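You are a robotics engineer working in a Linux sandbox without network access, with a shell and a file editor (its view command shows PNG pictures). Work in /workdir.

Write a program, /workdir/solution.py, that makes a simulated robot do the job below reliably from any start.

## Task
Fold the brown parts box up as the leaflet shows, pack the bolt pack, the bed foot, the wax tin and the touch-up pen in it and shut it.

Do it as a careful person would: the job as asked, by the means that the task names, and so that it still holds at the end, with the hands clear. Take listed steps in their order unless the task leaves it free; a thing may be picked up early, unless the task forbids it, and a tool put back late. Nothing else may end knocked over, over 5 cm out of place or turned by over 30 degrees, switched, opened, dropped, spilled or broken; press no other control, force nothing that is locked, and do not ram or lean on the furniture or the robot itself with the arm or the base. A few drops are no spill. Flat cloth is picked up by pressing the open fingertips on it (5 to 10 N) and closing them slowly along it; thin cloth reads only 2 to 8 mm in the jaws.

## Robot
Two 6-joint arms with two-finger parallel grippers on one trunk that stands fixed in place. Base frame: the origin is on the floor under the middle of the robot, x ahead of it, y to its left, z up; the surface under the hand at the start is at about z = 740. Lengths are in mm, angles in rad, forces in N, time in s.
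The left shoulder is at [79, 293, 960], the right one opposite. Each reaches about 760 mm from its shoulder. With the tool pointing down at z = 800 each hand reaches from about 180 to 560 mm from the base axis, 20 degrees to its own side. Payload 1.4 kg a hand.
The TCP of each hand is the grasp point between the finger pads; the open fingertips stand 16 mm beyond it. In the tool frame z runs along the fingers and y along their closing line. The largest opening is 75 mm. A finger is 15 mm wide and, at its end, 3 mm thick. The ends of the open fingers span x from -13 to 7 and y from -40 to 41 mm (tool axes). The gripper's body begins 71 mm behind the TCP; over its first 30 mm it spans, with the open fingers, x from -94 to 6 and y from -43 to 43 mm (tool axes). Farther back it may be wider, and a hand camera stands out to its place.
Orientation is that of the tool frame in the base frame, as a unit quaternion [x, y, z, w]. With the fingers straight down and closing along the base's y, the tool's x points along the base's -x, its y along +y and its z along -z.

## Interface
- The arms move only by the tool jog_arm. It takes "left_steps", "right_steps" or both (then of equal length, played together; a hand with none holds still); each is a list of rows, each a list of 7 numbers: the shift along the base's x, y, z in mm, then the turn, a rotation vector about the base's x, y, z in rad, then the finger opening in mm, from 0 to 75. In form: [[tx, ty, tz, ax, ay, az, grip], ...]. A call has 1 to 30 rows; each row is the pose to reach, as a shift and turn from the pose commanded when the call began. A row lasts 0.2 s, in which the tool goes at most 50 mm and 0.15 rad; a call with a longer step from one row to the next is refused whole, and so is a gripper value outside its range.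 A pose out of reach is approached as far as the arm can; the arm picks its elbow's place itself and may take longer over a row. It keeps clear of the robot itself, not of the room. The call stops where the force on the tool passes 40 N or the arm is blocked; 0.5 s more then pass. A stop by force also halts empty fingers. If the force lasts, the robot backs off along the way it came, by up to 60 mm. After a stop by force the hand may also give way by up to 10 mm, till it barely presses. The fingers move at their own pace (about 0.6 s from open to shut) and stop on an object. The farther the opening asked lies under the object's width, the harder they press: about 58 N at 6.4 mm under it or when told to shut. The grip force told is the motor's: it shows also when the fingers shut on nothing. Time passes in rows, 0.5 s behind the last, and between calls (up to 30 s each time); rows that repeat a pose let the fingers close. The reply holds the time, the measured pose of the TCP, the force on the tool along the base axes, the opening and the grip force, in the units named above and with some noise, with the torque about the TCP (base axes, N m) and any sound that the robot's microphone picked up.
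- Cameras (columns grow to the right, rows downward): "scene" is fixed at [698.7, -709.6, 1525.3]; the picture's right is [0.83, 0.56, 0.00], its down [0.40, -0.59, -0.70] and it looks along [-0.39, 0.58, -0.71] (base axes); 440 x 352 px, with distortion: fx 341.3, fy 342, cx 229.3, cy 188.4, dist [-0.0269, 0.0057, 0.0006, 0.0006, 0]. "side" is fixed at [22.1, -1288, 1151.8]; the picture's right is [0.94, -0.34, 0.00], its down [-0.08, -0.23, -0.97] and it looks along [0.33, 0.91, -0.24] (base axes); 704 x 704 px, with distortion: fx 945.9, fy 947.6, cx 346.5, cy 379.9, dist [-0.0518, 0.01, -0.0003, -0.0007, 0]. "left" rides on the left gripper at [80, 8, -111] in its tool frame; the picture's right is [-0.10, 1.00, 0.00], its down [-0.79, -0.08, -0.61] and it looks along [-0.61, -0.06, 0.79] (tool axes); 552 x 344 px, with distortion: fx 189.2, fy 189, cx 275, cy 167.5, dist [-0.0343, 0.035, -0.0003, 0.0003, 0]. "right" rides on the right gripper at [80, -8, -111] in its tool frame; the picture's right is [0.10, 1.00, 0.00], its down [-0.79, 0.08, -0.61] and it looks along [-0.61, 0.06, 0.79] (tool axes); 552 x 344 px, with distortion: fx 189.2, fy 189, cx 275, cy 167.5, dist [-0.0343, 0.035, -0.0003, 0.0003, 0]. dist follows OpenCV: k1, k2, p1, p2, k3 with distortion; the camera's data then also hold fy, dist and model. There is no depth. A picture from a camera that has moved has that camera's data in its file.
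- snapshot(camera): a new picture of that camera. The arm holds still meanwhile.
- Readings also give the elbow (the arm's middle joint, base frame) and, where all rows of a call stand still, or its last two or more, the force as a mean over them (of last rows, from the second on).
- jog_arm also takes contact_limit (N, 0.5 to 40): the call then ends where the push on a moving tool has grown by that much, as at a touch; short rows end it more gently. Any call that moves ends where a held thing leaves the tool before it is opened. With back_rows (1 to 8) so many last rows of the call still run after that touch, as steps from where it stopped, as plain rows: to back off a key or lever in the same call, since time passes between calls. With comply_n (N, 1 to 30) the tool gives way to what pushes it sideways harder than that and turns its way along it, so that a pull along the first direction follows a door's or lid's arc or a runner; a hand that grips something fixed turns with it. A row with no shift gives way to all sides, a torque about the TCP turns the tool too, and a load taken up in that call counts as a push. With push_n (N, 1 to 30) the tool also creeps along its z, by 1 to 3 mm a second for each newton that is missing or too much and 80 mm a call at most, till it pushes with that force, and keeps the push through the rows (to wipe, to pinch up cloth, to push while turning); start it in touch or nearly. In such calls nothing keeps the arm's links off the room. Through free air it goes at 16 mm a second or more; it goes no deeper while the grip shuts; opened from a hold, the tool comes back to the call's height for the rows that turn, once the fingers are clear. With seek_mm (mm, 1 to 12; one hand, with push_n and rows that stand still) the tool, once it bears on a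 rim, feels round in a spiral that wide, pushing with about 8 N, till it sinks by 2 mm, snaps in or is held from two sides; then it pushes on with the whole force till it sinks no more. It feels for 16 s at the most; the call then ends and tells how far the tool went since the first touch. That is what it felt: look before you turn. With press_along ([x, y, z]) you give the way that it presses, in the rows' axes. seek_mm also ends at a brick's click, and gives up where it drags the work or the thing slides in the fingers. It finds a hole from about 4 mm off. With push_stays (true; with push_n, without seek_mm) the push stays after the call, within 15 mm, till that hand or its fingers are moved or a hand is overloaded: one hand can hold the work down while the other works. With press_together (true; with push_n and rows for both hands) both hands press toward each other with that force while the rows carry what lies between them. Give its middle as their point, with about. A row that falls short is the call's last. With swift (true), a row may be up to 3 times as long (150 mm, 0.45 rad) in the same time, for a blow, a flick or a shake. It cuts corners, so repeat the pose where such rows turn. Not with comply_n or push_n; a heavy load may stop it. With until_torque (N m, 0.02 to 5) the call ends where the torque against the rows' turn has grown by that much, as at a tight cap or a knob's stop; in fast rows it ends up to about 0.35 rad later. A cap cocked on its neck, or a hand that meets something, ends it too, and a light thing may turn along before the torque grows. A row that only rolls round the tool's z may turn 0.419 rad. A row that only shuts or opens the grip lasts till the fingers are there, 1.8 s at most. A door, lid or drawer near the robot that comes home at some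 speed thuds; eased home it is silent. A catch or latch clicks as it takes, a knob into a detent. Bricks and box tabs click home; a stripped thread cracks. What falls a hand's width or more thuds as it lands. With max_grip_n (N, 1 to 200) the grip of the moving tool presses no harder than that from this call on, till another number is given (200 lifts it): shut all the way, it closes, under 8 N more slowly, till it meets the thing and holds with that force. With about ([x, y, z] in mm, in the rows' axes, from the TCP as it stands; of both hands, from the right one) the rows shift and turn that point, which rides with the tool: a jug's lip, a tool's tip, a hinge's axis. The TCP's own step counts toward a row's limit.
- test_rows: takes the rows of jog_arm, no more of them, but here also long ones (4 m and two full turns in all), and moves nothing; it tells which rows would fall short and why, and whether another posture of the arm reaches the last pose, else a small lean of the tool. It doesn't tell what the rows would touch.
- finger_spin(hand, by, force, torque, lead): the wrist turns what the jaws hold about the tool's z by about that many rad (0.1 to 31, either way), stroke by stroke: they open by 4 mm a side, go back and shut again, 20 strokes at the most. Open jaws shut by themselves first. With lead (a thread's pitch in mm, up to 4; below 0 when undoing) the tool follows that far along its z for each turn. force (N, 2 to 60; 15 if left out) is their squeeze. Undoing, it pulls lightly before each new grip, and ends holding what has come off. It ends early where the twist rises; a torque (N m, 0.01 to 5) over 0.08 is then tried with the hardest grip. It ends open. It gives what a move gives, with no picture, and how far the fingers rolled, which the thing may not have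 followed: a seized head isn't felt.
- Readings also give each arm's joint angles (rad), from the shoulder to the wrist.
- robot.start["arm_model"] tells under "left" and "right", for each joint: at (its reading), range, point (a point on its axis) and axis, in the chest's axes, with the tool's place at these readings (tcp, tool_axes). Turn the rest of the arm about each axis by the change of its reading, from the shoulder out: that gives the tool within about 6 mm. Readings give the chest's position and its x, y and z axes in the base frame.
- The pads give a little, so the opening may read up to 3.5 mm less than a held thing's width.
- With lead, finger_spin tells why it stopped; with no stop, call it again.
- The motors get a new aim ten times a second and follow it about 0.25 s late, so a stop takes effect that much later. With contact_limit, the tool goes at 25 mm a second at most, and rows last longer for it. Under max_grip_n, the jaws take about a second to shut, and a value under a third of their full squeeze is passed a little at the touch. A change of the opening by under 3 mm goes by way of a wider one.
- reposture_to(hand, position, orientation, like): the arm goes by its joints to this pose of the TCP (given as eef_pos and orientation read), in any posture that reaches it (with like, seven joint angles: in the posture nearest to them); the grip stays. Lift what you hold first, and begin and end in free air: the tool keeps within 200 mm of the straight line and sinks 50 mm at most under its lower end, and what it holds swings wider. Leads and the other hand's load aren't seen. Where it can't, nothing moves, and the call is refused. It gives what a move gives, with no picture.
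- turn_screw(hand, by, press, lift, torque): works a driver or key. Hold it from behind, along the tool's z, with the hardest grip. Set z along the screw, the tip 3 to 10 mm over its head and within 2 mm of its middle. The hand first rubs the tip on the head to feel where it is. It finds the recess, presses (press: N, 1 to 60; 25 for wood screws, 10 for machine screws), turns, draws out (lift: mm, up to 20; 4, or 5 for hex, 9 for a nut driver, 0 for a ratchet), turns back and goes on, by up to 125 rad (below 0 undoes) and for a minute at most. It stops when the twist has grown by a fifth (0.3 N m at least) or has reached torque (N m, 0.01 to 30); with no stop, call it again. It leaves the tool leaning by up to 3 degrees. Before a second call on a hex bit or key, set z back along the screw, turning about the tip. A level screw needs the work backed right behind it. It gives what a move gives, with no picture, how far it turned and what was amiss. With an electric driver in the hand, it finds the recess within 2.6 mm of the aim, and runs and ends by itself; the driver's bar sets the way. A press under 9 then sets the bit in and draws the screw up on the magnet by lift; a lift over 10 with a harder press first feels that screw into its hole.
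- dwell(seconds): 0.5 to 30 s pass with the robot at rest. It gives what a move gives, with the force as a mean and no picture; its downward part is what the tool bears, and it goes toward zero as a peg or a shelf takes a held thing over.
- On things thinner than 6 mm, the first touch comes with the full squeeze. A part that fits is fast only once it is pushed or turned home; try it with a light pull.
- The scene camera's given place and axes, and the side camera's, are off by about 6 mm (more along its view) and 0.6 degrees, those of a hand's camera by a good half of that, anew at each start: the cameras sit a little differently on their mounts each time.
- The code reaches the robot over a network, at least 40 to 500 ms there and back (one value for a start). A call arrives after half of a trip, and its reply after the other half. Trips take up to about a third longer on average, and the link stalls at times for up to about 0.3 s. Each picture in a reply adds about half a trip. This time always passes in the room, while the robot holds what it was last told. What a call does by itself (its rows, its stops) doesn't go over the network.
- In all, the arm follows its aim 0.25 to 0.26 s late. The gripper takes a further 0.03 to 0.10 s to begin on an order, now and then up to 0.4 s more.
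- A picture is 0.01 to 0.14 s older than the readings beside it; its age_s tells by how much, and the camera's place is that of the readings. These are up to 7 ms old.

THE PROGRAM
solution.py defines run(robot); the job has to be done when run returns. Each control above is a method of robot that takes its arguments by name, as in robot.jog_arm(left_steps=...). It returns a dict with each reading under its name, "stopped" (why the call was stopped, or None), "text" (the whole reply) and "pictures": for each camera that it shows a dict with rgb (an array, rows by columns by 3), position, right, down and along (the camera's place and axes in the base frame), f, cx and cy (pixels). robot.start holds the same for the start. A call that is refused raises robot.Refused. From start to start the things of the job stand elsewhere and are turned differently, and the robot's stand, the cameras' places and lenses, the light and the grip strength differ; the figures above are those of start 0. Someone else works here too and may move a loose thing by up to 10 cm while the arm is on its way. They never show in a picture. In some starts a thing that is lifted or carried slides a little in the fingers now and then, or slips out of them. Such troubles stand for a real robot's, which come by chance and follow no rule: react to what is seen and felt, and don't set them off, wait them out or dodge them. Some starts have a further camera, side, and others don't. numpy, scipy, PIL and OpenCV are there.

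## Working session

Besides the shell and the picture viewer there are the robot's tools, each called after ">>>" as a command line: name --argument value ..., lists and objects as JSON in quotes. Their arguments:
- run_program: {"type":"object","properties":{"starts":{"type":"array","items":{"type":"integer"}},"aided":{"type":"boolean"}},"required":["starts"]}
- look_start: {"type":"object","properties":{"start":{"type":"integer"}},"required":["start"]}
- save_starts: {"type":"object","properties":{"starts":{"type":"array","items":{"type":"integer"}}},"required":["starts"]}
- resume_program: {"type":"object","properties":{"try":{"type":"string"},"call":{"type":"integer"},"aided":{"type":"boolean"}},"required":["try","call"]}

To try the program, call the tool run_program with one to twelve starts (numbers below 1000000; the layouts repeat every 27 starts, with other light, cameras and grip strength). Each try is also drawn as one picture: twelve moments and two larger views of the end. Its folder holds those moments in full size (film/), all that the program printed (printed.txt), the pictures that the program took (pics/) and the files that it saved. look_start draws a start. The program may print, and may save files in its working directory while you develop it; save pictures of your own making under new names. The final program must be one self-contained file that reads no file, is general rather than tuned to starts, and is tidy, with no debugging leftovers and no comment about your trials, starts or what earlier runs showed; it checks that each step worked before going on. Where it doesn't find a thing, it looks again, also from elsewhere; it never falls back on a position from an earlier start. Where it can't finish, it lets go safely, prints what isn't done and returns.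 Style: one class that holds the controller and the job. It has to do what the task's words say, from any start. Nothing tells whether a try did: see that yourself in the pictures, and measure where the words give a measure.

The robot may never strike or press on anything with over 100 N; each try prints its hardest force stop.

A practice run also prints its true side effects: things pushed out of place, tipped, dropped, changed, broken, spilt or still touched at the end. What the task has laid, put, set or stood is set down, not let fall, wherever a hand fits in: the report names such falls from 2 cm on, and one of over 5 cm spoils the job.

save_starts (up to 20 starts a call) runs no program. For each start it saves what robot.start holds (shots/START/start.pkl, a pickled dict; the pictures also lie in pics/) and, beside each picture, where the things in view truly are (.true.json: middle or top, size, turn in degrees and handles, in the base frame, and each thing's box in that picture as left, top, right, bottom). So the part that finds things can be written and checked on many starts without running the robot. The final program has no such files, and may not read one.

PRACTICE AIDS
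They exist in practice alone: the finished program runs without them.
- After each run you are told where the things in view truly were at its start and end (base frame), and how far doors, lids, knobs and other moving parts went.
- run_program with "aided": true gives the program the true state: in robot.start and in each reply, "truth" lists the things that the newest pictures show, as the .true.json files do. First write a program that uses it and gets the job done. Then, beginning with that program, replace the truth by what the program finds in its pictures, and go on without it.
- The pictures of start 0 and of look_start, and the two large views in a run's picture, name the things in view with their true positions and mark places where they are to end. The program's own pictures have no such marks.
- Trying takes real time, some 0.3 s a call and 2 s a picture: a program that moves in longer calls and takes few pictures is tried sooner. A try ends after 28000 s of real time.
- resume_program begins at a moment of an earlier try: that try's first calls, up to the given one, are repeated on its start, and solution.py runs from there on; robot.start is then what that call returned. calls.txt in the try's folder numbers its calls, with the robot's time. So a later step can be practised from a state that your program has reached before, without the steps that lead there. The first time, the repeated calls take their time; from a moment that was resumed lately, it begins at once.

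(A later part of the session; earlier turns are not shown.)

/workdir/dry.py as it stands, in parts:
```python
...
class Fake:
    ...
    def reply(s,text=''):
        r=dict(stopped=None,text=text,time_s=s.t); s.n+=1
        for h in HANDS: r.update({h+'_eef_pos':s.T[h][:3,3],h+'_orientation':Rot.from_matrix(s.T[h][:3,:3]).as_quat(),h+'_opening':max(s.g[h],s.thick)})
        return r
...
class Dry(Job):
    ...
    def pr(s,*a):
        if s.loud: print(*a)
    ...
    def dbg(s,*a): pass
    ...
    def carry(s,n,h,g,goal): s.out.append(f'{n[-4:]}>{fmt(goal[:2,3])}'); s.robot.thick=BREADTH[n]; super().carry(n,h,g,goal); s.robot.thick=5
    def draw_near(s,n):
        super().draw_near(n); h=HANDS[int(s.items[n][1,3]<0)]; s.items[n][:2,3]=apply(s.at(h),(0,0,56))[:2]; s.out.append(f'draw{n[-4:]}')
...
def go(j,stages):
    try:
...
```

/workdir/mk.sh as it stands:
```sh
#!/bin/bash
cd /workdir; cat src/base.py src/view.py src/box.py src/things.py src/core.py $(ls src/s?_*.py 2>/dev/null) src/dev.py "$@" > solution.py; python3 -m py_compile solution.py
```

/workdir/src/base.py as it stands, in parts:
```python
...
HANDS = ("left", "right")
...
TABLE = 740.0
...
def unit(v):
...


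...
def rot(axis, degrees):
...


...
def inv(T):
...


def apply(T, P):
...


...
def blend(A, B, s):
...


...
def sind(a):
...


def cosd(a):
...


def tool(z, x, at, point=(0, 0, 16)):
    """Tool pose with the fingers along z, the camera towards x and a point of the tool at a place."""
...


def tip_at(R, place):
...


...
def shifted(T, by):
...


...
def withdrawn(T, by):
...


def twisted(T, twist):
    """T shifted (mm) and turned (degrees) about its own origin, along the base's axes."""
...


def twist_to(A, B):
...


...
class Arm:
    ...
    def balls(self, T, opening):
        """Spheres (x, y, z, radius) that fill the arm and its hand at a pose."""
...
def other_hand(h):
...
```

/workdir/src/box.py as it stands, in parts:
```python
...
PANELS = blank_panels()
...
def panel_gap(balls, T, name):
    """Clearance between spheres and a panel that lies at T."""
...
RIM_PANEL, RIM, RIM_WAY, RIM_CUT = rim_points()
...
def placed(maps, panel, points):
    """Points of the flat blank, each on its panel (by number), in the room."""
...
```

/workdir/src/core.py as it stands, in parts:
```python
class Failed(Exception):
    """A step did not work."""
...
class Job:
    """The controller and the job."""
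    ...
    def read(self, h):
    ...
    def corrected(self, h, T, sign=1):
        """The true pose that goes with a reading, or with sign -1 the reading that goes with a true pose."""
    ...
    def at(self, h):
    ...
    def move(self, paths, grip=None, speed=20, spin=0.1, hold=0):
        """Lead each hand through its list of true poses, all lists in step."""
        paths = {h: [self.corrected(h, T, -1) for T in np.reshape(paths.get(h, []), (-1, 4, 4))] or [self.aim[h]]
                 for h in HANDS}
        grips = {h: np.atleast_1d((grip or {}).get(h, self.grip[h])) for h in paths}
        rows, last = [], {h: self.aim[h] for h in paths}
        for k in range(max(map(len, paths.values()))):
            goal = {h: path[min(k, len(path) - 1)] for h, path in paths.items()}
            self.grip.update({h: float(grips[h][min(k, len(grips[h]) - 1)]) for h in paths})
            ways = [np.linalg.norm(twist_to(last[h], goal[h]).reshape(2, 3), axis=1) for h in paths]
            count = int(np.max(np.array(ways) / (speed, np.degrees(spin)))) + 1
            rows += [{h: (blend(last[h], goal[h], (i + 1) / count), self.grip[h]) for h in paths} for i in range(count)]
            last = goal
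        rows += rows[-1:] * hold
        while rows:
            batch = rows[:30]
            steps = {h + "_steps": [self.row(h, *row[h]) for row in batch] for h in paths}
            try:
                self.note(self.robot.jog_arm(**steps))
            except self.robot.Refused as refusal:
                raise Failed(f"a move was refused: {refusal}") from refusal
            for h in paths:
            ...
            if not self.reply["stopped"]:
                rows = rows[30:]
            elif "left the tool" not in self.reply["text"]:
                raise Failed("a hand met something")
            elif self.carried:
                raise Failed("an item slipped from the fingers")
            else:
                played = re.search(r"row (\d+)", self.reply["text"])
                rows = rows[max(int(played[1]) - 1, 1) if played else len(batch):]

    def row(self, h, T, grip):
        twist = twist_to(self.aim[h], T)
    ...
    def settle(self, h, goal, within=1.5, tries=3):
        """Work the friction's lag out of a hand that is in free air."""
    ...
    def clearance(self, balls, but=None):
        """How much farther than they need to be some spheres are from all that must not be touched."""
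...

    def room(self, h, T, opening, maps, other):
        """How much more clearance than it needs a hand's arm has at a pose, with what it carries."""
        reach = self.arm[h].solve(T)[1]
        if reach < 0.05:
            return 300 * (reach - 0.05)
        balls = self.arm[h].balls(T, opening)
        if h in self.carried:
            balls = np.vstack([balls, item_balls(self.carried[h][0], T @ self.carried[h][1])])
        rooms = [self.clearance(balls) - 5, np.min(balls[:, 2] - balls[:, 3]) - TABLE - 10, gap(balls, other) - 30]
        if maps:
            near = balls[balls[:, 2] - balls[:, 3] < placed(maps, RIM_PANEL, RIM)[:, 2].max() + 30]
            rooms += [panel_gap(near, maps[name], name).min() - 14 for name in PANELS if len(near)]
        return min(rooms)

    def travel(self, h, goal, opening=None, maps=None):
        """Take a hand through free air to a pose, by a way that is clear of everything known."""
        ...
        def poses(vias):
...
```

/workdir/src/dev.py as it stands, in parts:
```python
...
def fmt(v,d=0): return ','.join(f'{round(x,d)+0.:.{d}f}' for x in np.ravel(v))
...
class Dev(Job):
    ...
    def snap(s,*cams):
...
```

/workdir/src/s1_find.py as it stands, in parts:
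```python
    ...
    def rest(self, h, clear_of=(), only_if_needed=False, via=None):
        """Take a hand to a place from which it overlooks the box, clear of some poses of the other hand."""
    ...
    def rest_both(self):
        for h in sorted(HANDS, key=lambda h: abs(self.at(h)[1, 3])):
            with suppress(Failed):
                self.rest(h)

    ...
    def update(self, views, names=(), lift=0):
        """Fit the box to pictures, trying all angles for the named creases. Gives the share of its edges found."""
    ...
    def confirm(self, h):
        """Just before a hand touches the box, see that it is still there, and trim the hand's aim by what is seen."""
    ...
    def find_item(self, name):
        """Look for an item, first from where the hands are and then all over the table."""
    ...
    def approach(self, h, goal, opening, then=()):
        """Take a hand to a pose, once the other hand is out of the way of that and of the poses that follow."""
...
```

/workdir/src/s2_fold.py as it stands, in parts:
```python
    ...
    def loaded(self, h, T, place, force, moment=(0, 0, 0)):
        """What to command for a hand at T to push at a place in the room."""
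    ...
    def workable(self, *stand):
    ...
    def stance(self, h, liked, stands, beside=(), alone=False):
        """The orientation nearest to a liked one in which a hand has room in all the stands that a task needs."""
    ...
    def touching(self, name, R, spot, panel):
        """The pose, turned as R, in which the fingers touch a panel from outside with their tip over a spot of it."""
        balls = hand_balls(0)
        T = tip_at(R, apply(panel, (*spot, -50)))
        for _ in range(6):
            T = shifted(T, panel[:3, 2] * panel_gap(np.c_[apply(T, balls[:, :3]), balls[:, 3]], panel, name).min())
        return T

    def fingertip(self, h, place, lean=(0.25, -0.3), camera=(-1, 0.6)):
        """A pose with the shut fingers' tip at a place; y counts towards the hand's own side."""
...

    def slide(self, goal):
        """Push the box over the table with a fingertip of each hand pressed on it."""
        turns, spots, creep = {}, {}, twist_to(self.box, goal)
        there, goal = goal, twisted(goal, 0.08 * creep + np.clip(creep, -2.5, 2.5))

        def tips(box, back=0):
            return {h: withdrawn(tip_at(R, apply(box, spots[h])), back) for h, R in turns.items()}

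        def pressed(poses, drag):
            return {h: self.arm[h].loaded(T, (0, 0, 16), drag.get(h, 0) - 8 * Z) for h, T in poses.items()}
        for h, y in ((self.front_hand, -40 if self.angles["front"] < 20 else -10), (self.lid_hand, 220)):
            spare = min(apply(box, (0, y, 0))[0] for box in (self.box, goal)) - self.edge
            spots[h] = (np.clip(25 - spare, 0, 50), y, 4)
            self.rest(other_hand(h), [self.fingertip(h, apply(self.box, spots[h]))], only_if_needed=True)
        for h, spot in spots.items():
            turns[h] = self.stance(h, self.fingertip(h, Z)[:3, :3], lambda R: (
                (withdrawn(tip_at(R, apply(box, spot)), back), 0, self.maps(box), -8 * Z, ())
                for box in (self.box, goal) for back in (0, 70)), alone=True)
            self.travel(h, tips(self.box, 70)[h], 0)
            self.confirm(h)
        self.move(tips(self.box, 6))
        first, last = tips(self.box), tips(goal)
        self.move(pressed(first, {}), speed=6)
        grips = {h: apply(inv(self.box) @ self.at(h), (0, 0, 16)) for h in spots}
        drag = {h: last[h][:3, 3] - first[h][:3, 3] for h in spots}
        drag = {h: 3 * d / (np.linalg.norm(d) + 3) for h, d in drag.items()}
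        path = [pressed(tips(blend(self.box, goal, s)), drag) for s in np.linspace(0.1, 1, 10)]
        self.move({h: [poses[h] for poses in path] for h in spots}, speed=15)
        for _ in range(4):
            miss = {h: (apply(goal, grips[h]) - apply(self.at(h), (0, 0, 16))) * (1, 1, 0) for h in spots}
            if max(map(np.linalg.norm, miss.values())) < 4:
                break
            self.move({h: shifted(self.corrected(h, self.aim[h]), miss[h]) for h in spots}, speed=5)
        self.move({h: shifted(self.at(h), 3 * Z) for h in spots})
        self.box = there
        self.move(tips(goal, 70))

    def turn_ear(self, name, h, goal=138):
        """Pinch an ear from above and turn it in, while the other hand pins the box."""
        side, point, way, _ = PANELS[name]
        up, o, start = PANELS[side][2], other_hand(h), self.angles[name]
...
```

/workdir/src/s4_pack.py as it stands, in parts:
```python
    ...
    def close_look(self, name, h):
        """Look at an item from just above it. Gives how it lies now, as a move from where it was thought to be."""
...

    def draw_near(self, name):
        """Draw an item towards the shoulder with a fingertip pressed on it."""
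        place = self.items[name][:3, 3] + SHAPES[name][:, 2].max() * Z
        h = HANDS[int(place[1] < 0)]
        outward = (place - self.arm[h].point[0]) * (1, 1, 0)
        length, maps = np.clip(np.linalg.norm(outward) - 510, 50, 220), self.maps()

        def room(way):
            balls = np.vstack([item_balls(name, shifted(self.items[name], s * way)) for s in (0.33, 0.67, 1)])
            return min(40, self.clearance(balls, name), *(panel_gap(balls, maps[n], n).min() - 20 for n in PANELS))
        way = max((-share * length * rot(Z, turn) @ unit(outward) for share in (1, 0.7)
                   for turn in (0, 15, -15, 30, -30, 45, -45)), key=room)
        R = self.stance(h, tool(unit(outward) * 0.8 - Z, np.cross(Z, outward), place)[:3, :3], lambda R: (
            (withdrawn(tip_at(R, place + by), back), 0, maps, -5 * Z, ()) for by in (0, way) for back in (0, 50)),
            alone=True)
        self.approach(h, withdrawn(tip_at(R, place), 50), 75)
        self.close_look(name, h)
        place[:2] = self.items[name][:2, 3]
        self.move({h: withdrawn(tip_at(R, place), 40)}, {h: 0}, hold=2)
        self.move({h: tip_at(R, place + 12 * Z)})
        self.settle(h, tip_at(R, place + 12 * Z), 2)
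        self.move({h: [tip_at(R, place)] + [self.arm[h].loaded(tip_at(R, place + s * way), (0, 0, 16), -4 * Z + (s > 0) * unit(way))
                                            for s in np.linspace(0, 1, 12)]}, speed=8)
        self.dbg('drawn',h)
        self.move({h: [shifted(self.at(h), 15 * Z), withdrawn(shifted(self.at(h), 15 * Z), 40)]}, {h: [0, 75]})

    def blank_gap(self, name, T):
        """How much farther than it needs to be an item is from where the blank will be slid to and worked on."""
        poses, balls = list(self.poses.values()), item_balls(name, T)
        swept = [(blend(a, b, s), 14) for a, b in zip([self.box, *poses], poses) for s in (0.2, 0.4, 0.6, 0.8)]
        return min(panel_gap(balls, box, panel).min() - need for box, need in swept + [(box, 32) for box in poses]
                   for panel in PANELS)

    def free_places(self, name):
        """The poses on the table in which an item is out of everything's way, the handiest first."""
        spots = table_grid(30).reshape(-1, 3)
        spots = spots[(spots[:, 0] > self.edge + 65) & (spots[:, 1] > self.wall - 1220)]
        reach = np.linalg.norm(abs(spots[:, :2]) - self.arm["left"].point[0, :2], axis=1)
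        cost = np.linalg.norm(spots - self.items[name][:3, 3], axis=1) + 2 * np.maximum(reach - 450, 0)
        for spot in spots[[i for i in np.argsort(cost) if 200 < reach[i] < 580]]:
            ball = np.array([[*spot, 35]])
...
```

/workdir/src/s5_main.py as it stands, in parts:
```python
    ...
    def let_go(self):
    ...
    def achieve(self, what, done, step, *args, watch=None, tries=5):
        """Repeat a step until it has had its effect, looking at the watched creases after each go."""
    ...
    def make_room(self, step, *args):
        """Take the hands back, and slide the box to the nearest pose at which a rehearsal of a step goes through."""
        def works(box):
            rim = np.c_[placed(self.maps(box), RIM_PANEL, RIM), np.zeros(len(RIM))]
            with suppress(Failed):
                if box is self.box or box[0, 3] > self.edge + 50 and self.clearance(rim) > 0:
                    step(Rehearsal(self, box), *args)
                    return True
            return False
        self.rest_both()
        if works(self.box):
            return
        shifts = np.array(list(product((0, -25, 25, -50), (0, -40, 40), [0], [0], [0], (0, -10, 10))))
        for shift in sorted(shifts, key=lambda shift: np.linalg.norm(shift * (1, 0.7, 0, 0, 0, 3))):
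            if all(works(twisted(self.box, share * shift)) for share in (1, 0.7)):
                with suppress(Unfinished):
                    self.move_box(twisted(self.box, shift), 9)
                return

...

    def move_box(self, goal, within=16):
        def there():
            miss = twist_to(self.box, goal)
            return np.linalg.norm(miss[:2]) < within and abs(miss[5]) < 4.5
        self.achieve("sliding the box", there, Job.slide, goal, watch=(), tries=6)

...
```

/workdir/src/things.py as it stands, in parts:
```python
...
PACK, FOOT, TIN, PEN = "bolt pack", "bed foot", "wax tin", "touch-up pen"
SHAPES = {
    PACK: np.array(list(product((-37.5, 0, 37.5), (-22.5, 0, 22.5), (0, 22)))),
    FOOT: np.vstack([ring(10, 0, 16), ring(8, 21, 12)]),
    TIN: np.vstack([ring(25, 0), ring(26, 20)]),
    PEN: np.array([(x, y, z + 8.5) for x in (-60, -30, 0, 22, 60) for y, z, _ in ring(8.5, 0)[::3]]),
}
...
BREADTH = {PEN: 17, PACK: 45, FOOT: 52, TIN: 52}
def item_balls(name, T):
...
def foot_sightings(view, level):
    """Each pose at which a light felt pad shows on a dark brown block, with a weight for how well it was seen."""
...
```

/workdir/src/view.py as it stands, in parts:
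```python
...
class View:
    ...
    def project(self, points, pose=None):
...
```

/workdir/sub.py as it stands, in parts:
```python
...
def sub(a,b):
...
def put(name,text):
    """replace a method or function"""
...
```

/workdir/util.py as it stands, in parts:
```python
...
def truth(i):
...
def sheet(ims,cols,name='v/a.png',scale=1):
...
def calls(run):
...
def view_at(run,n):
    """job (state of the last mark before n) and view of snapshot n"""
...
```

View /workdir/v/a.png

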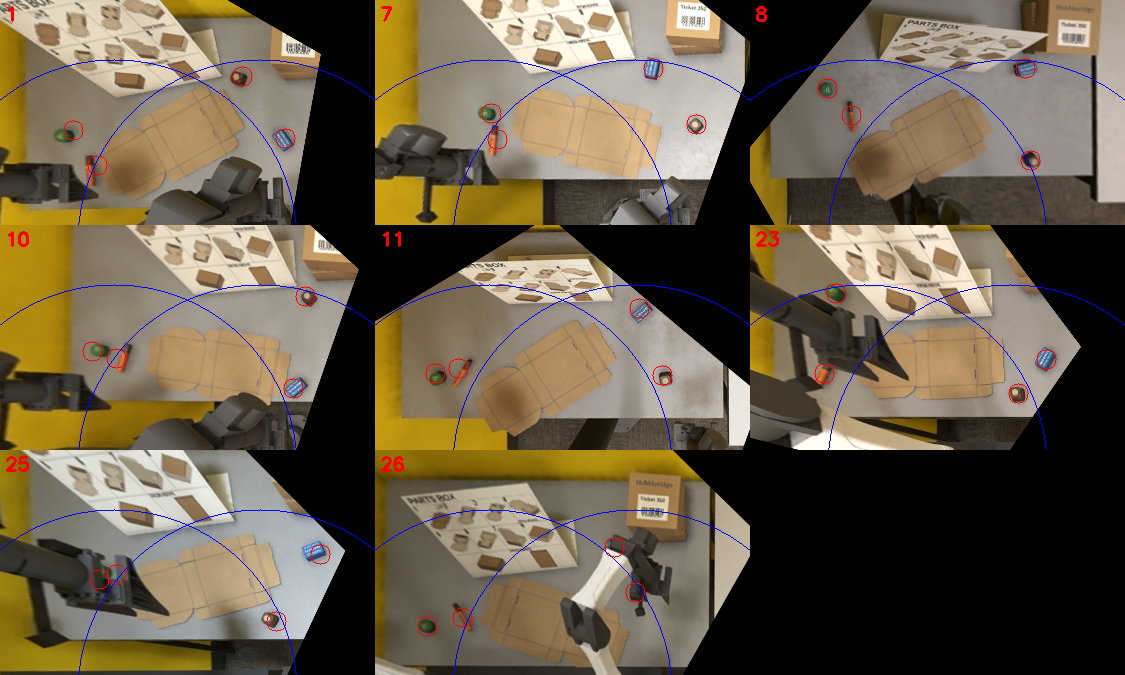

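```bash
cd /workdir && cat sub.py && cat > e.py <<'E'
from sub import *
put('draw_near','''    def draw_near(self, name):
        """Rake an item nearer. One that the fingers cannot get behind is pushed aslant with their side."""
        h, maps = HANDS[int(self.items[name][1, 3] < 0)], self.maps()
        outward = (self.items[name][:3, 3] - self.arm[h].point[1]) * (1, 1, 0)

        def stroke(side, turn, pitch, length):
            heading, opening = rot(Z, turn) @ unit(outward), 0 if side else BREADTH[name] / 2
            front = side * np.cross(Z, heading) if side else -heading
            T = tool(heading * cosd(pitch) - Z * sind(pitch), front, self.items[name][:3, 3] + 10 * heading + 8 * Z)
            low = [ball[:3] @ front + ball[3] for ball in self.arm[h].balls(T, opening) if ball[2] < TABLE + 26]
            back = max(low) - np.min(apply(self.items[name], SHAPES[name]) @ front) + 7
            return shifted(T, -back * front), length * unit(front - 0.27 * heading), opening

        def cost(option):
            return max(np.linalg.norm(outward + stroke(*option)[1]), 450) + 20 * abs(option[0]) + (option[3] - option[2]) / 5

        def has_room(option):
            T, way, opening = stroke(*option)
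            swept = np.vstack([item_balls(name, shifted(self.items[name], s * way)) for s in (0.4, 0.7, 1)])
            stands = [shifted(T, by - 6 * unit(outward)) for by in (0, way / 2, way, 45 * Z, way + 45 * Z)]
            return (all(self.workable(h, stand, opening, maps, 0 * Z) for stand in stands)
                    and self.clearance(swept, name) > 10 and all(panel_gap(swept, maps[n], n).min() > 20 for n in PANELS))
        rakes = product([0], (0, 20, -20, 40, -40), (70, 62, 54, 47), (160, 120, 85, 55))
        pushes = ((side, side * turn, pitch, length)
                  for side, turn, pitch, length in product((1, -1), range(0, 71, 10), (36, 28), (100, 60)))
        option = next(filter(has_room, sorted([*rakes, *pushes], key=cost)), None)
        if option is None:
            raise Failed(f"the {name} is out of reach")
        T, way, opening = stroke(*option)
        self.pr('draw',name,option,fmt(np.linalg.norm(outward)))
        self.approach(h, shifted(T, 45 * Z - 15 * unit(outward)), 60, [shifted(T, way)])
        self.close_look(name, h)
        T, way, opening = stroke(*option)
        self.move({h: shifted(T, 35 * Z)}, {h: opening}, speed=6, hold=2)
        self.settle(h, shifted(T, 35 * Z), 3, 2)
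        self.move({h: shifted(self.corrected(h, self.aim[h]), -42 * Z)}, speed=5)
        self.dbg('drawing',h)
        self.move({h: shifted(T, way - 4 * Z)}, speed=6)
        self.dbg('drawn',h)
        self.items[name] = shifted(self.items[name], way - 10 * unit(way))
        self.move({h: [shifted(T, way - 14 * unit(way) + up * Z) for up in (4, 50)]}, speed=10)
''')
sub('''        for _ in range(4):
            self.find_item(name)
            start =''','''        for _ in range(6):
            self.find_item(name)
            start =''')
sub('''        rows, last = [], {h: self.aim[h] for h in paths}
        for k in range(max(map(len, paths.values()))):
            goal = {h: path[min(k, len(path) - 1)] for h, path in paths.items()}
            self.grip.update({h: float(grips[h][min(k, len(grips[h]) - 1)]) for h in paths})
            ways = [np.linalg.norm(twist_to(last[h], goal[h]).reshape(2, 3), axis=1) for h in paths]
            count = int(np.max(np.array(ways) / (speed, np.degrees(spin)))) + 1
            rows += [{h: (blend(last[h], goal[h], (i + 1) / count), self.grip[h]) for h in paths} for i in range(count)]
            last = goal
''','''
        def leg(start, goal):
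            ways = [np.linalg.norm(twist_to(start[h], goal[h][0]).reshape(2, 3), axis=1) for h in HANDS]
            count = int(np.max(np.array(ways) / (speed, np.degrees(spin)))) + 1
            return [{h: (blend(start[h], T, (i + 1) / count), opening) for h, (T, opening) in goal.items()}
                    for i in range(count)]
        rows, last = [], self.aim
        for k in range(max(map(len, paths.values()))):
            goal = {h: path[min(k, len(path) - 1)] for h, path in paths.items()}
            self.grip.update({h: float(grips[h][min(k, len(grips[h]) - 1)]) for h in paths})
            rows += leg(last, {h: (goal[h], self.grip[h]) for h in HANDS})
            last = goal
''')
sub('''                rows = rows[max(int(played[1]) - 1, 1) if played else len(batch):]
''','''                rows = rows[max(int(played[1]) - 1, 1) if played else len(batch):]
                rows = rows and leg(self.aim, rows[0]) + rows[1:]
''')
put('slide','''    def slide(self, goal):
        """Push the box over the table with a fingertip of each hand pressed on it.

        The fingers' friction turns it only while it travels, so a turn on the spot goes by a detour.
        """
        turns, spots, creep = {}, {}, twist_to(self.box, goal)
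        there, goal = goal, twisted(goal, 0.08 * creep + np.clip(creep, -2.5, 2.5))
        detour = np.clip(4 * abs(creep[5]) - abs(creep[1]) / 2, 0, 25) * goal[:3, 1]
        via = max((shifted(blend(self.box, goal, 0.5), by) for by in (detour, -detour)), key=self.box_clearance)

        def tips(box, back=0):
            return {h: withdrawn(tip_at(R, apply(box, spots[h])), back) for h, R in turns.items()}

        def pressed(a, b, share):
            drags = {h: apply(b, spot) - apply(a, spot) for h, spot in spots.items()}
            return {h: self.arm[h].loaded(T, (0, 0, 16), 3 * drags[h] / (np.linalg.norm(drags[h]) + 3) - 8 * Z)
                    for h, T in tips(blend(a, b, share)).items()}
        for h, y in ((self.front_hand, -40 if self.angles["front"] < 20 else -10), (self.lid_hand, 220)):
            spare = min(apply(box, (0, y, 0))[0] for box in (self.box, goal)) - self.edge
            spots[h] = (np.clip(25 - spare, 0, 50), y, 4)
            self.rest(other_hand(h), [self.fingertip(h, apply(self.box, spots[h]))], only_if_needed=True)
        for h, spot in spots.items():
            turns[h] = self.stance(h, self.fingertip(h, Z)[:3, :3], lambda R: (
                (withdrawn(tip_at(R, apply(box, spot)), back), 0, self.maps(box), -8 * Z, ())
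                for box in (self.box, via, goal) for back in (0, 70)), alone=True)
            self.travel(h, tips(self.box, 70)[h], 0)
            self.confirm(h)
        self.move(tips(self.box, 6))
        self.move(pressed(self.box, self.box, 0), speed=6)
        grips = {h: apply(inv(self.box) @ self.at(h), (0, 0, 16)) for h in spots}
        path = [pressed(*leg, share) for leg in ((self.box, via), (via, goal)) for share in np.linspace(0.2, 1, 5)]
        self.move({h: [poses[h] for poses in path] for h in spots}, speed=15)
        for _ in range(4):
            miss = {h: (apply(goal, grips[h]) - apply(self.at(h), (0, 0, 16))) * (1, 1, 0) for h in spots}
            if max(map(np.linalg.norm, miss.values())) < 4:
                break
            self.move({h: shifted(self.corrected(h, self.aim[h]), miss[h]) for h in spots}, speed=5)
        self.move({h: shifted(self.at(h), 3 * Z) for h in spots})
        self.box = there
        self.move(tips(goal, 70))
''')
sub('''    def room(self, h, T, opening, maps, other):''','''    def box_clearance(self, box):
        return self.clearance(np.c_[placed(self.maps(box), RIM_PANEL, RIM), np.zeros(len(RIM))])

    def room(self, h, T, opening, maps, other):''')
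sub('''            rim = np.c_[placed(self.maps(box), RIM_PANEL, RIM), np.zeros(len(RIM))]
            with suppress(Failed):
                if box is self.box or box[0, 3] > self.edge + 50 and self.clearance(rim) > 0:''','''            with suppress(Failed):
                if box is self.box or box[0, 3] > self.edge + 50 and self.box_clearance(box) > 0:''')
sub('''                with suppress(Unfinished):
                    self.move_box(twisted(self.box, shift), 9)
                return''','''                return self.move_box(twisted(self.box, shift), 9)''')
sub('''    def move_box(self, goal, within=16):
''','''    def move_box(self, goal, within=16):
        """Slide the box to a pose, or as near to it as it will go."""
''')
sub('''        self.achieve("sliding the box", there, Job.slide, goal, watch=(), tries=6)''','''        with suppress(Unfinished):
            self.achieve("sliding the box", there, Job.slide, goal, watch=(), tries=6)''')
E
python3 e.py; cat dry.py; cat t24.py
```

```text
import glob
def sub(a,b):
    hits=[f for f in glob.glob('/workdir/src/*.py') if 'exp.py' not in f and a in open(f).read()]
    assert len(hits)==1 and open(hits[0]).read().count(a)==1,(hits,a)
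    s=open(hits[0]).read(); open(hits[0],'w').write(s.replace(a,b))
def put(name,text):
    """replace a method or function"""
    import re
    pad='    ' if text.startswith('    ') or not text else ''
    hits=[f for f in glob.glob('/workdir/src/*.py') if not f.endswith(('exp.py','dev.py')) and f'\n{pad}def {name}(' in open(f).read()]
    assert len(hits)==1,(hits,name)
    s=open(hits[0]).read(); a=s.index(f'\n{pad}def {name}(')+1
    m=re.search(r'\n\n+(?=%s)'%(r'    [^ \n]|[^ \n]' if pad else r'[^ \n]'),s[a:]); b=a+m.start()+1 if m else len(s)
    open(hits[0],'w').write(s[:a]+text+s[b:] if text else s[:a-1]+s[b:])
import os; os.environ['OMP_NUM_THREADS']=os.environ['OPENBLAS_NUM_THREADS']='1'
from util import *
class Fake:
    class Refused(Exception): pass
    truth={}; n=0
    def __init__(s,st): s.start=st; s.T={h:readpose(st,h) for h in HANDS}; s.g=dict.fromkeys(HANDS,75.); s.t=0; s.thick=5; s.warn=set()
    def reply(s,text=''):
        r=dict(stopped=None,text=text,time_s=s.t); s.n+=1
        for h in HANDS: r.update({h+'_eef_pos':s.T[h][:3,3],h+'_orientation':Rot.from_matrix(s.T[h][:3,:3]).as_quat(),h+'_opening':max(s.g[h],s.thick)})
        return r
    def dwell(s,seconds): s.t+=seconds; return s.reply()
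    def jog_arm(s,left_steps,right_steps,**kw):
        T0=dict(s.T); s.t+=.2*len(left_steps)+.8
        for rows in zip(left_steps,right_steps):
            B=[]
            for h,r in zip(HANDS,rows):
                assert 0<=r[6]<=75
                s.T[h]=twisted(T0[h],np.r_[r[:3],np.degrees(r[3:6])]); s.g[h]=r[6]; B.append(ARM[h].balls(s.T[h],r[6]))
                if ARM[h].solve(s.T[h])[1]<0: s.warn.add('OOR'+h[0])
                if stand_gap(B[-1])<0: s.warn.add('stand'+h[0])
                if s.j.leaflet_gap(B[-1])<-15: s.warn.add('leaf'+h[0])
                if (B[-1][:,1]+B[-1][:,3]).max()>s.j.wall-10: s.warn.add('wall')
            if gap(*B)<10: s.warn.add('arms')
        return s.reply()
class Dry(Job):
    loud=False
    def pr(s,*a):
        if s.loud: print(*a)
        if a[0] in('pry','bend','sharpen'): s.out.append(f'{a[0][0]}{ab(a[1])}:{a[2][0][0]}{a[3]:.0f}/{a[4]:.0f}'+(f't{a[6]}' if len(a)>5 else ''))
        elif a[0]=='ear': s.out.append(f'{ab(a[1])}:{a[2][2]:.0f}/{a[2][3]:.0f}')
        elif ':' in a[0]: s.out.append('<'+a[0]+'>'); raise Unfinished
    def mark(s,w):
        if s.robot.warn: s.out.append(f'!{s.what}:{s.robot.warn}'); s.robot.warn=set()
        s.what=w; s.clicks+=2*w.startswith('locking')
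    def dbg(s,*a): pass
    terr=observe=confirm=find_item=close_look=look=dbg
    trim={}; locked=False
    def glance(s,*a,**k): return 1
    def skip(s): s.box=s.poses['back']; s.angles={n:0 if n in('base','back','lid') else 88 for n in PANELS}
    def carry(s,n,h,g,goal): s.out.append(f'{n[-4:]}>{fmt(goal[:2,3])}'); s.robot.thick=BREADTH[n]; super().carry(n,h,g,goal); s.robot.thick=5
    def draw_near(s,n):
        super().draw_near(n); h=HANDS[int(s.items[n][1,3]<0)]; s.items[n][:2,3]=apply(s.at(h),(0,0,56))[:2]; s.out.append(f'draw{n[-4:]}')
def layout(i):
    f=f'v/lay{i}.pkl'
    if not os.path.exists(f):
        s=start(i); j=Job(Fake(s)); V=[]; T=truth(i)
        for c in ('scene','left','right','side'):
            v=View(s['pictures'][c]); v.camera=c
            for h in HANDS: v.hide_fingers(j.mount[h],75) if h==c else v.hide_balls(j.arm[h].balls(j.at(h),75))
            V.append(v)
        j.find_bounds(V[:3]); j.leaflet=find_leaflet(V); o,R=boxframe(T); j.box=frame(R,o)*(np.sign(R[0,0]),1,1,1)
        j.items={n:frame(rot(Z,T[n]['yaw']+90*(n==PEN)),[*T[n]['centre'][:2],740]) for n in SHAPES}
        s.pop('pictures'); pickle.dump({k:v for k,v in j.__dict__.items() if k not in('robot','arm')},open(f,'wb'))
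    j=Dry.__new__(Dry); j.__dict__.update(pickle.load(open(f,'rb'))); j.arm=ARM; j.robot=Fake(j.reply); j.robot.j=j; j.out=[]; j.what=''; return j
def go(j,stages):
    try:
        for h in sorted(HANDS,key=lambda h:abs(j.at(h)[1,3])): j.rest(h)
        for st in stages: st()
    except (Failed,Unfinished) as e: j.out.append(f'GAVE UP {e}')
    j.mark(''); return ' '.join(j.out)
if __name__=='__main__':
    for i in map(int,sys.argv[1:]):
        j=layout(i); t=time.time(); S=list(j.stages().values())[1:int(os.environ.get('STOP',99))]
        if os.environ.get('LATE'): S[1:5]=[j.skip]
        o=go(j,S); print(i,o,f't={j.robot.t:.0f} n={j.robot.n} cpu={time.time()-t:.0f}',flush=True)
from util import *
import re
for s in (54,57,71,76):
    d=f'runs/070_start{s}'; L=open(d+'/log.txt').read()
    m=int(re.search(r'packing the bed foot #0 M(\d+)',L)[1]); P=picfiles(d); o=[]
    for n in [n for n in P if m<n<m+(86 if s==76 else 38) and ('right' in P[n] or 'scene' in P[n])]:
        j,v=view_at(f'70.{s}',n); o.append(f'{n}{v.camera[0]}'+' '.join(fmt(T[:2,3])+'/%.0f'%np.degrees(np.arctan2(T[1,0],T[0,0])) for T,w in foot_sightings(v,740)))
    print(s,*o)
```

```bash
cd /workdir && python3 - <<'E'
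s=open('dry.py').read()
a=s.index("        super().draw_near(n)"); b=s.index("def layout")
s=s[:a]+'''        super().draw_near(n); h=HANDS[int(s.items[n][1,3]<0)]
        if s.opt[0]: s.items[n][:2,3]+=0.19*s.opt[3]*unit(s.at(h)[:2,2])
'''+s[b:]
s=s.replace("        elif a[0]=='ear':","        elif a[0]=='draw': s.opt=a[2]; s.out.append(f'draw{a[1][-4:]}@{a[3]}:{fmt(a[2])}')\n        elif a[0]=='ear':")
open('dry.py','w').write(s)
E
(LATE=1 STOP=8 python3 dry.py 1 4 7 8 9 10 & LATE=1 STOP=8 python3 dry.py 11 14 18 20 23 25 26; wait) 2>&1 | sed 's/[a-z ]*>[-0-9,]*/./g' | cut -c1-330
grep -n -B3 -A1 'foot is no\|foot has' runs/073_start107/log.txt | cut -c1-150 | head -14; python3 - <<'E'
import sys; sys.path.insert(0,'/workdir')
from util import *
for run in ('73.107','73.74'):
    C=calls(run); print(run,[(n,c['kw']['camera'][0]) for n,c in C.items() if c['name']=='snapshot' and 26<n<100 and C[n-1]['name']!='snapshot' and c['kw']['camera']=='right'])
E
```

```text
1... drawfoot@668:1,10,36,100 drawfoot@654:-1,-20,36,100 drawfoot@625:1,30,28,100... t=302 n=131 cpu=15
11. drawpack@635:1,20,36,100 drawpack@606:1,30,36,100..... t=273 n=122 cpu=19
14...... t=255 n=113 cpu=18
4.... draw tin@614:1,30,36,60... t=282 n=130 cpu=32
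7. <packing the bolt pack:. GAVE UP  t=89 n=36 cpu=7
18... drawpack@587:0,0,47,160.... t=283 n=131 cpu=21
8.. drawpack@698:1,0,36,60 drawpack@698:-1,0,36,100 drawpack@699:1,0,36,60 drawpack@699:1,0,36,60 drawpack@699:-1,0,36,100 drawpack@700:1,0,36,60 <packing the bolt pack:. GAVE UP  t=232 n=84 cpu=12
20. drawpack@563:0,0,54,120.... t=244 n=105 cpu=15
23.... draw tin@706:1,0,28,60 draw tin@706:1,0,28,60 <packing the wax tin:. GAVE UP  t=200 n=90 cpu=10
9.. drawpack@598:-1,-20,36,100.... t=268 n=117 cpu=20
10... drawfoot@704:-1,0,28,60 drawfoot@704:1,0,28,60 drawfoot@704:-1,0,28,60 drawfoot@704:1,0,28,60 drawfoot@704:-1,0,28,60 drawfoot@704:-1,0,28,60 <packing the bed foot:. GAVE UP  t=263 n=101 cpu=13
25... drawpack@601:1,30,36,100..... t=305 n=143 cpu=29
26....... t=259 n=124 cpu=21
1-edge 183.0 wall 718.0 leaflet 564,170 ['365,90', '365,90', '395,15', '380,175', '385,25'] [('bolt pack', 'err 8,1,-0 z751'), ('bed foot', 'err 6,-2,
2-== putting the bed foot aside #0 M26 t=55 real=83 cpu=16
3-item bed foot 476,-288 err 6,-2,-2 z751
4:putting the bed foot aside: the bed foot is no longer where it was
5-45 obs 0.94 box 372,116,-18 mv 0,0,0 err 7,0,0,0
6-== putting the bed foot aside #1 M40 t=91 real=129 cpu=28
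7-item bed foot 476,-291 err 6,1,1 z751
8:putting the bed foot aside: the bed foot is no longer where it was
9-59 obs 0.93 box 372,116,-18 mv 0,0,0 err 7,0,0,0
10-== putting the bed foot aside #2 M54 t=104 real=151 cpu=37
11-item bed foot 476,-288 err 6,-2,-2 z751
12:putting the bed foot aside: the bed foot is no longer where it was
13-77 obs 0.94 box 372,116,-18 mv 0,0,0 err 7,0,0,0
14-== putting the bed foot aside #3 M72 t=121 real=177 cpu=46
73.107 [(41, 'r'), (55, 'r'), (65, 'r'), (73, 'r'), (83, 'r'), (91, 'r')]
73.74 [(41, 'r'), (55, 'r'), (69, 'r'), (89, 'r'), (93, 'r')]
```

```bash
cd /workdir && cat > e.py <<'E'
from sub import *
sub('''        h, maps = HANDS[int(self.items[name][1, 3] < 0)], self.maps()
        outward = (self.items[name][:3, 3] - self.arm[h].point[1]) * (1, 1, 0)
''','''        item, maps = self.items.pop(name), self.maps()
        h = HANDS[int(item[1, 3] < 0)]
        outward = (item[:3, 3] - self.arm[h].point[1]) * (1, 1, 0)
''')
sub("front, self.items[name][:3, 3] + 10 * heading + 8 * Z)","front, item[:3, 3] + 8 * heading + 8 * Z)")
sub("np.min(apply(self.items[name], SHAPES[name]) @ front) + 7","np.min(apply(item, SHAPES[name]) @ front) + 6")
sub("shifted(self.items[name], s * way)) for s in (0.4","shifted(item, s * way)) for s in (0.4")
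sub("self.clearance(swept, name) > 10","self.clearance(swept) > 10")
sub("by - 6 * unit(outward)) for by in (0, way / 2, way, 45 * Z, way + 45 * Z)]","by - 8 * unit(outward)) for by in (0, way / 2, way, 45 * Z, way + 45 * Z)]")
sub('''key=cost)), None)
''','''key=cost)), None)
        self.items[name] = item
''')
sub('''        self.close_look(name, h)
        T, way, opening = stroke(*option)''','''        self.close_look(name, h)
        item = self.items[name]
        T, way, opening = stroke(*option)''')
sub("shifted(self.items[name], way - 10 * unit(way))","shifted(item, way - 10 * unit(way))")
sub("+ (option[3] - option[2]) / 5","+ (option[3] - option[2]) / 20")
sub("range(0, 71, 10), (36, 28), (100, 60))","range(0, 76, 5), (36, 28), (100, 70, 45))")
E
python3 e.py; (LATE=1 STOP=8 python3 dry.py 1 4 7 8 10 & LATE=1 STOP=8 python3 dry.py 9 11 23 25; wait) 2>&1 | sed 's/[a-z ]*>[-0-9,]*/./g' | cut -c1-330
cat > t29.py <<'E'
from util import *
ims=[]
for run,n in (('73.107',41),('73.107',55),('73.74',41),('73.74',55)):
    j,v=view_at(run,n); im=v.rgb.astype(np.uint8).copy(); im[cv2.Canny(v.hidden,50,100)>0]=(0,255,255)
    for u in v.project(apply(j.items[FOOT],SHAPES[FOOT])): cv2.circle(im,tuple(u.round().astype(int).tolist()),0,(255,0,0),-1)
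    for T,w in foot_sightings(v,740):
        for u in v.project(apply(T,SHAPES[FOOT])): cv2.circle(im,tuple(u.round().astype(int).tolist()),0,(0,255,0),-1)
    c=v.project(j.items[FOOT][:3,3]).astype(int); ims.append(cv2.getRectSubPix(im,(130,130),tuple(c.tolist())))
sheet(ims,4,scale=2.2)
E
python3 t29.py
```

```text
1... drawfoot@668:-1,-20,28,100 drawfoot@639:1,25,36,100 drawfoot@603:-1,-35,36,100. !packing the bed foot:{'OORr'}.. t=302 n=131 cpu=16
9.. drawpack@598:1,40,28,100.... t=268 n=117 cpu=19
11. drawpack@635:-1,-25,36,100 drawpack@599:-1,-40,28,100.... t=257 n=109 cpu=11
23.... draw tin@706:-1,-5,28,100 <packing the wax tin:. GAVE UP  t=193 n=86 cpu=10
4.... draw tin@614:1,30,36,70... t=282 n=130 cpu=32
7. drawpack@700:-1,-5,28,100 drawpack@693:1,10,28,100 drawpack@679:1,15,28,100 drawpack@658:-1,-20,36,100 drawpack@629:-1,-30,28,100. <packing the bolt pack:. GAVE UP  t=209 n=78 cpu=16
25... drawpack@601:-1,-40,28,100.. !packing the bolt pack:{'OORr'}... t=307 n=144 cpu=27
8.. drawpack@698:1,5,28,100 drawpack@691:-1,-5,36,100 drawpack@685:1,10,28,100 drawpack@671:-1,-15,28,100 drawpack@649:1,20,36,100 drawpack@620:-1,-30,28,100 <packing the bolt pack:. GAVE UP  !packing the bolt pack:{'OORr'} t=245 n=85 cpu=12
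10... drawfoot@704:-1,-5,28,100 drawfoot@697:-1,-10,28,100 drawfoot@683:-1,-15,28,100 drawfoot@661:1,20,36,100 drawfoot@633:-1,-30,28,100. !packing the bed foot:{'OORr'}.. t=332 n=140 cpu=16
```

View /workdir/v/a.png

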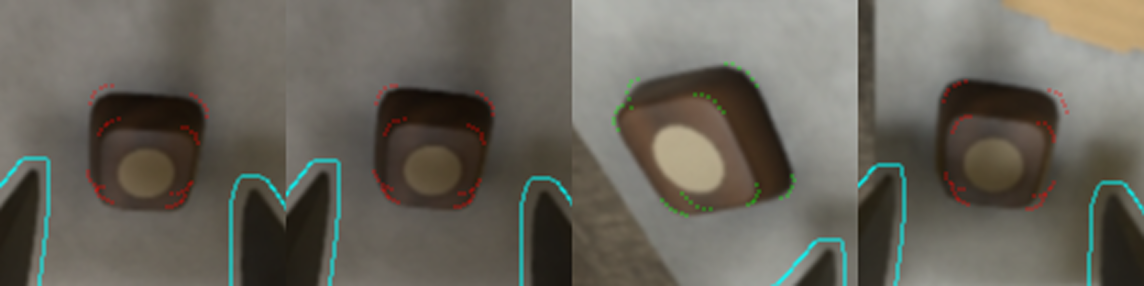

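```bash
cd /workdir && cat > x.py <<'E'
STOP=2
def prepare(self):
    for name in SHAPES:
        h = HANDS[int(self.items[name][1,3] < 0)]
        outward = (self.items[name][:3,3] - self.arm[h].point[1]) * (1, 1, 0)
        if np.linalg.norm(outward)<600: continue
        u=unit(outward)
        for F in (6,12):
          try:
            place = self.items[name][:3, 3] + SHAPES[name][:, 2].max() * Z; maps=self.maps()
            R = self.stance(h, tool(u * 1.2 - Z, np.cross(Z, outward), place)[:3, :3], lambda R: (
                (withdrawn(tip_at(R, place + by), back), 0, maps, -1 * Z, ()) for by in (0, -20*u) for back in (0, 50)), alone=True)
            self.approach(h, withdrawn(tip_at(R, place), 50), 75)
            self.close_look(name, h); t0=np.array(self.robot.truth[name]['centre'])
            place[:2] = self.items[name][:2, 3]+4*u[:2]
            self.move({h: withdrawn(tip_at(R, place), 40)}, {h: 0}, hold=2)
            self.move({h: tip_at(R, place + 15 * Z)}, speed=8)
            def rep(tag): self.pr(tag,name,F,'tip-item0',fmt(apply(self.at(h),(0,0,16))-t0),'item',fmt(np.array(self.robot.truth[name]['centre'])-t0),'F',fmt(self.reply[h+'_wrist_force']))
            rep('above')
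            self.move({h: self.arm[h].loaded(tip_at(R, place), (0, 0, 16), -F * Z)}, speed=6)
            self.snap(h); rep('pressed')
            for d in (10,20):
                self.move({h: self.arm[h].loaded(tip_at(R, place-d*u), (0, 0, 16), -F * (Z+0.5*u))}, speed=3); rep('drag')
            self.snap(h)
            self.move({h: [shifted(self.at(h), 20 * Z), withdrawn(shifted(self.at(h), 20 * Z), 40)]}, speed=10)
          except Failed as e: self.pr('F',e); self.let_go()
Dev.prepare=prepare
E
./mk.sh x.py; grep -l drawn runs/*/log.txt; grep -B3 -A3 'stance right.*z 0.[5-8]' runs/073_start74/log.txt | tail -9 | cut -c1-150
```

```text
runs/030_start0/log.txt
runs/039_start0/log.txt
runs/057_start0/log.txt
runs/073_start64/log.txt
runs/073_start74/log.txt
runs/073_start89/log.txt
== packing the bolt pack #0 M771 t=1472 real=1735 cpu=87
779 obs 0.91 box 390,-16,3 mv 0,2,0 err 0,2,0,0
item bolt pack 643,-362 err -3,3,0 z751
stance right 15 z 0.6,-0.1,-0.8 cam 0.1,1.0,0.0
close bolt pack -8,-1,0 err 5,5,-0 z751
793 drawn r tip 153,-348,19 g 0.0/39 | dB 0,2,0,0 back=40 be+=88 flap=87 lid=-1 w+=87
item bolt pack 564,-354 err 4,4,-0 z751
```

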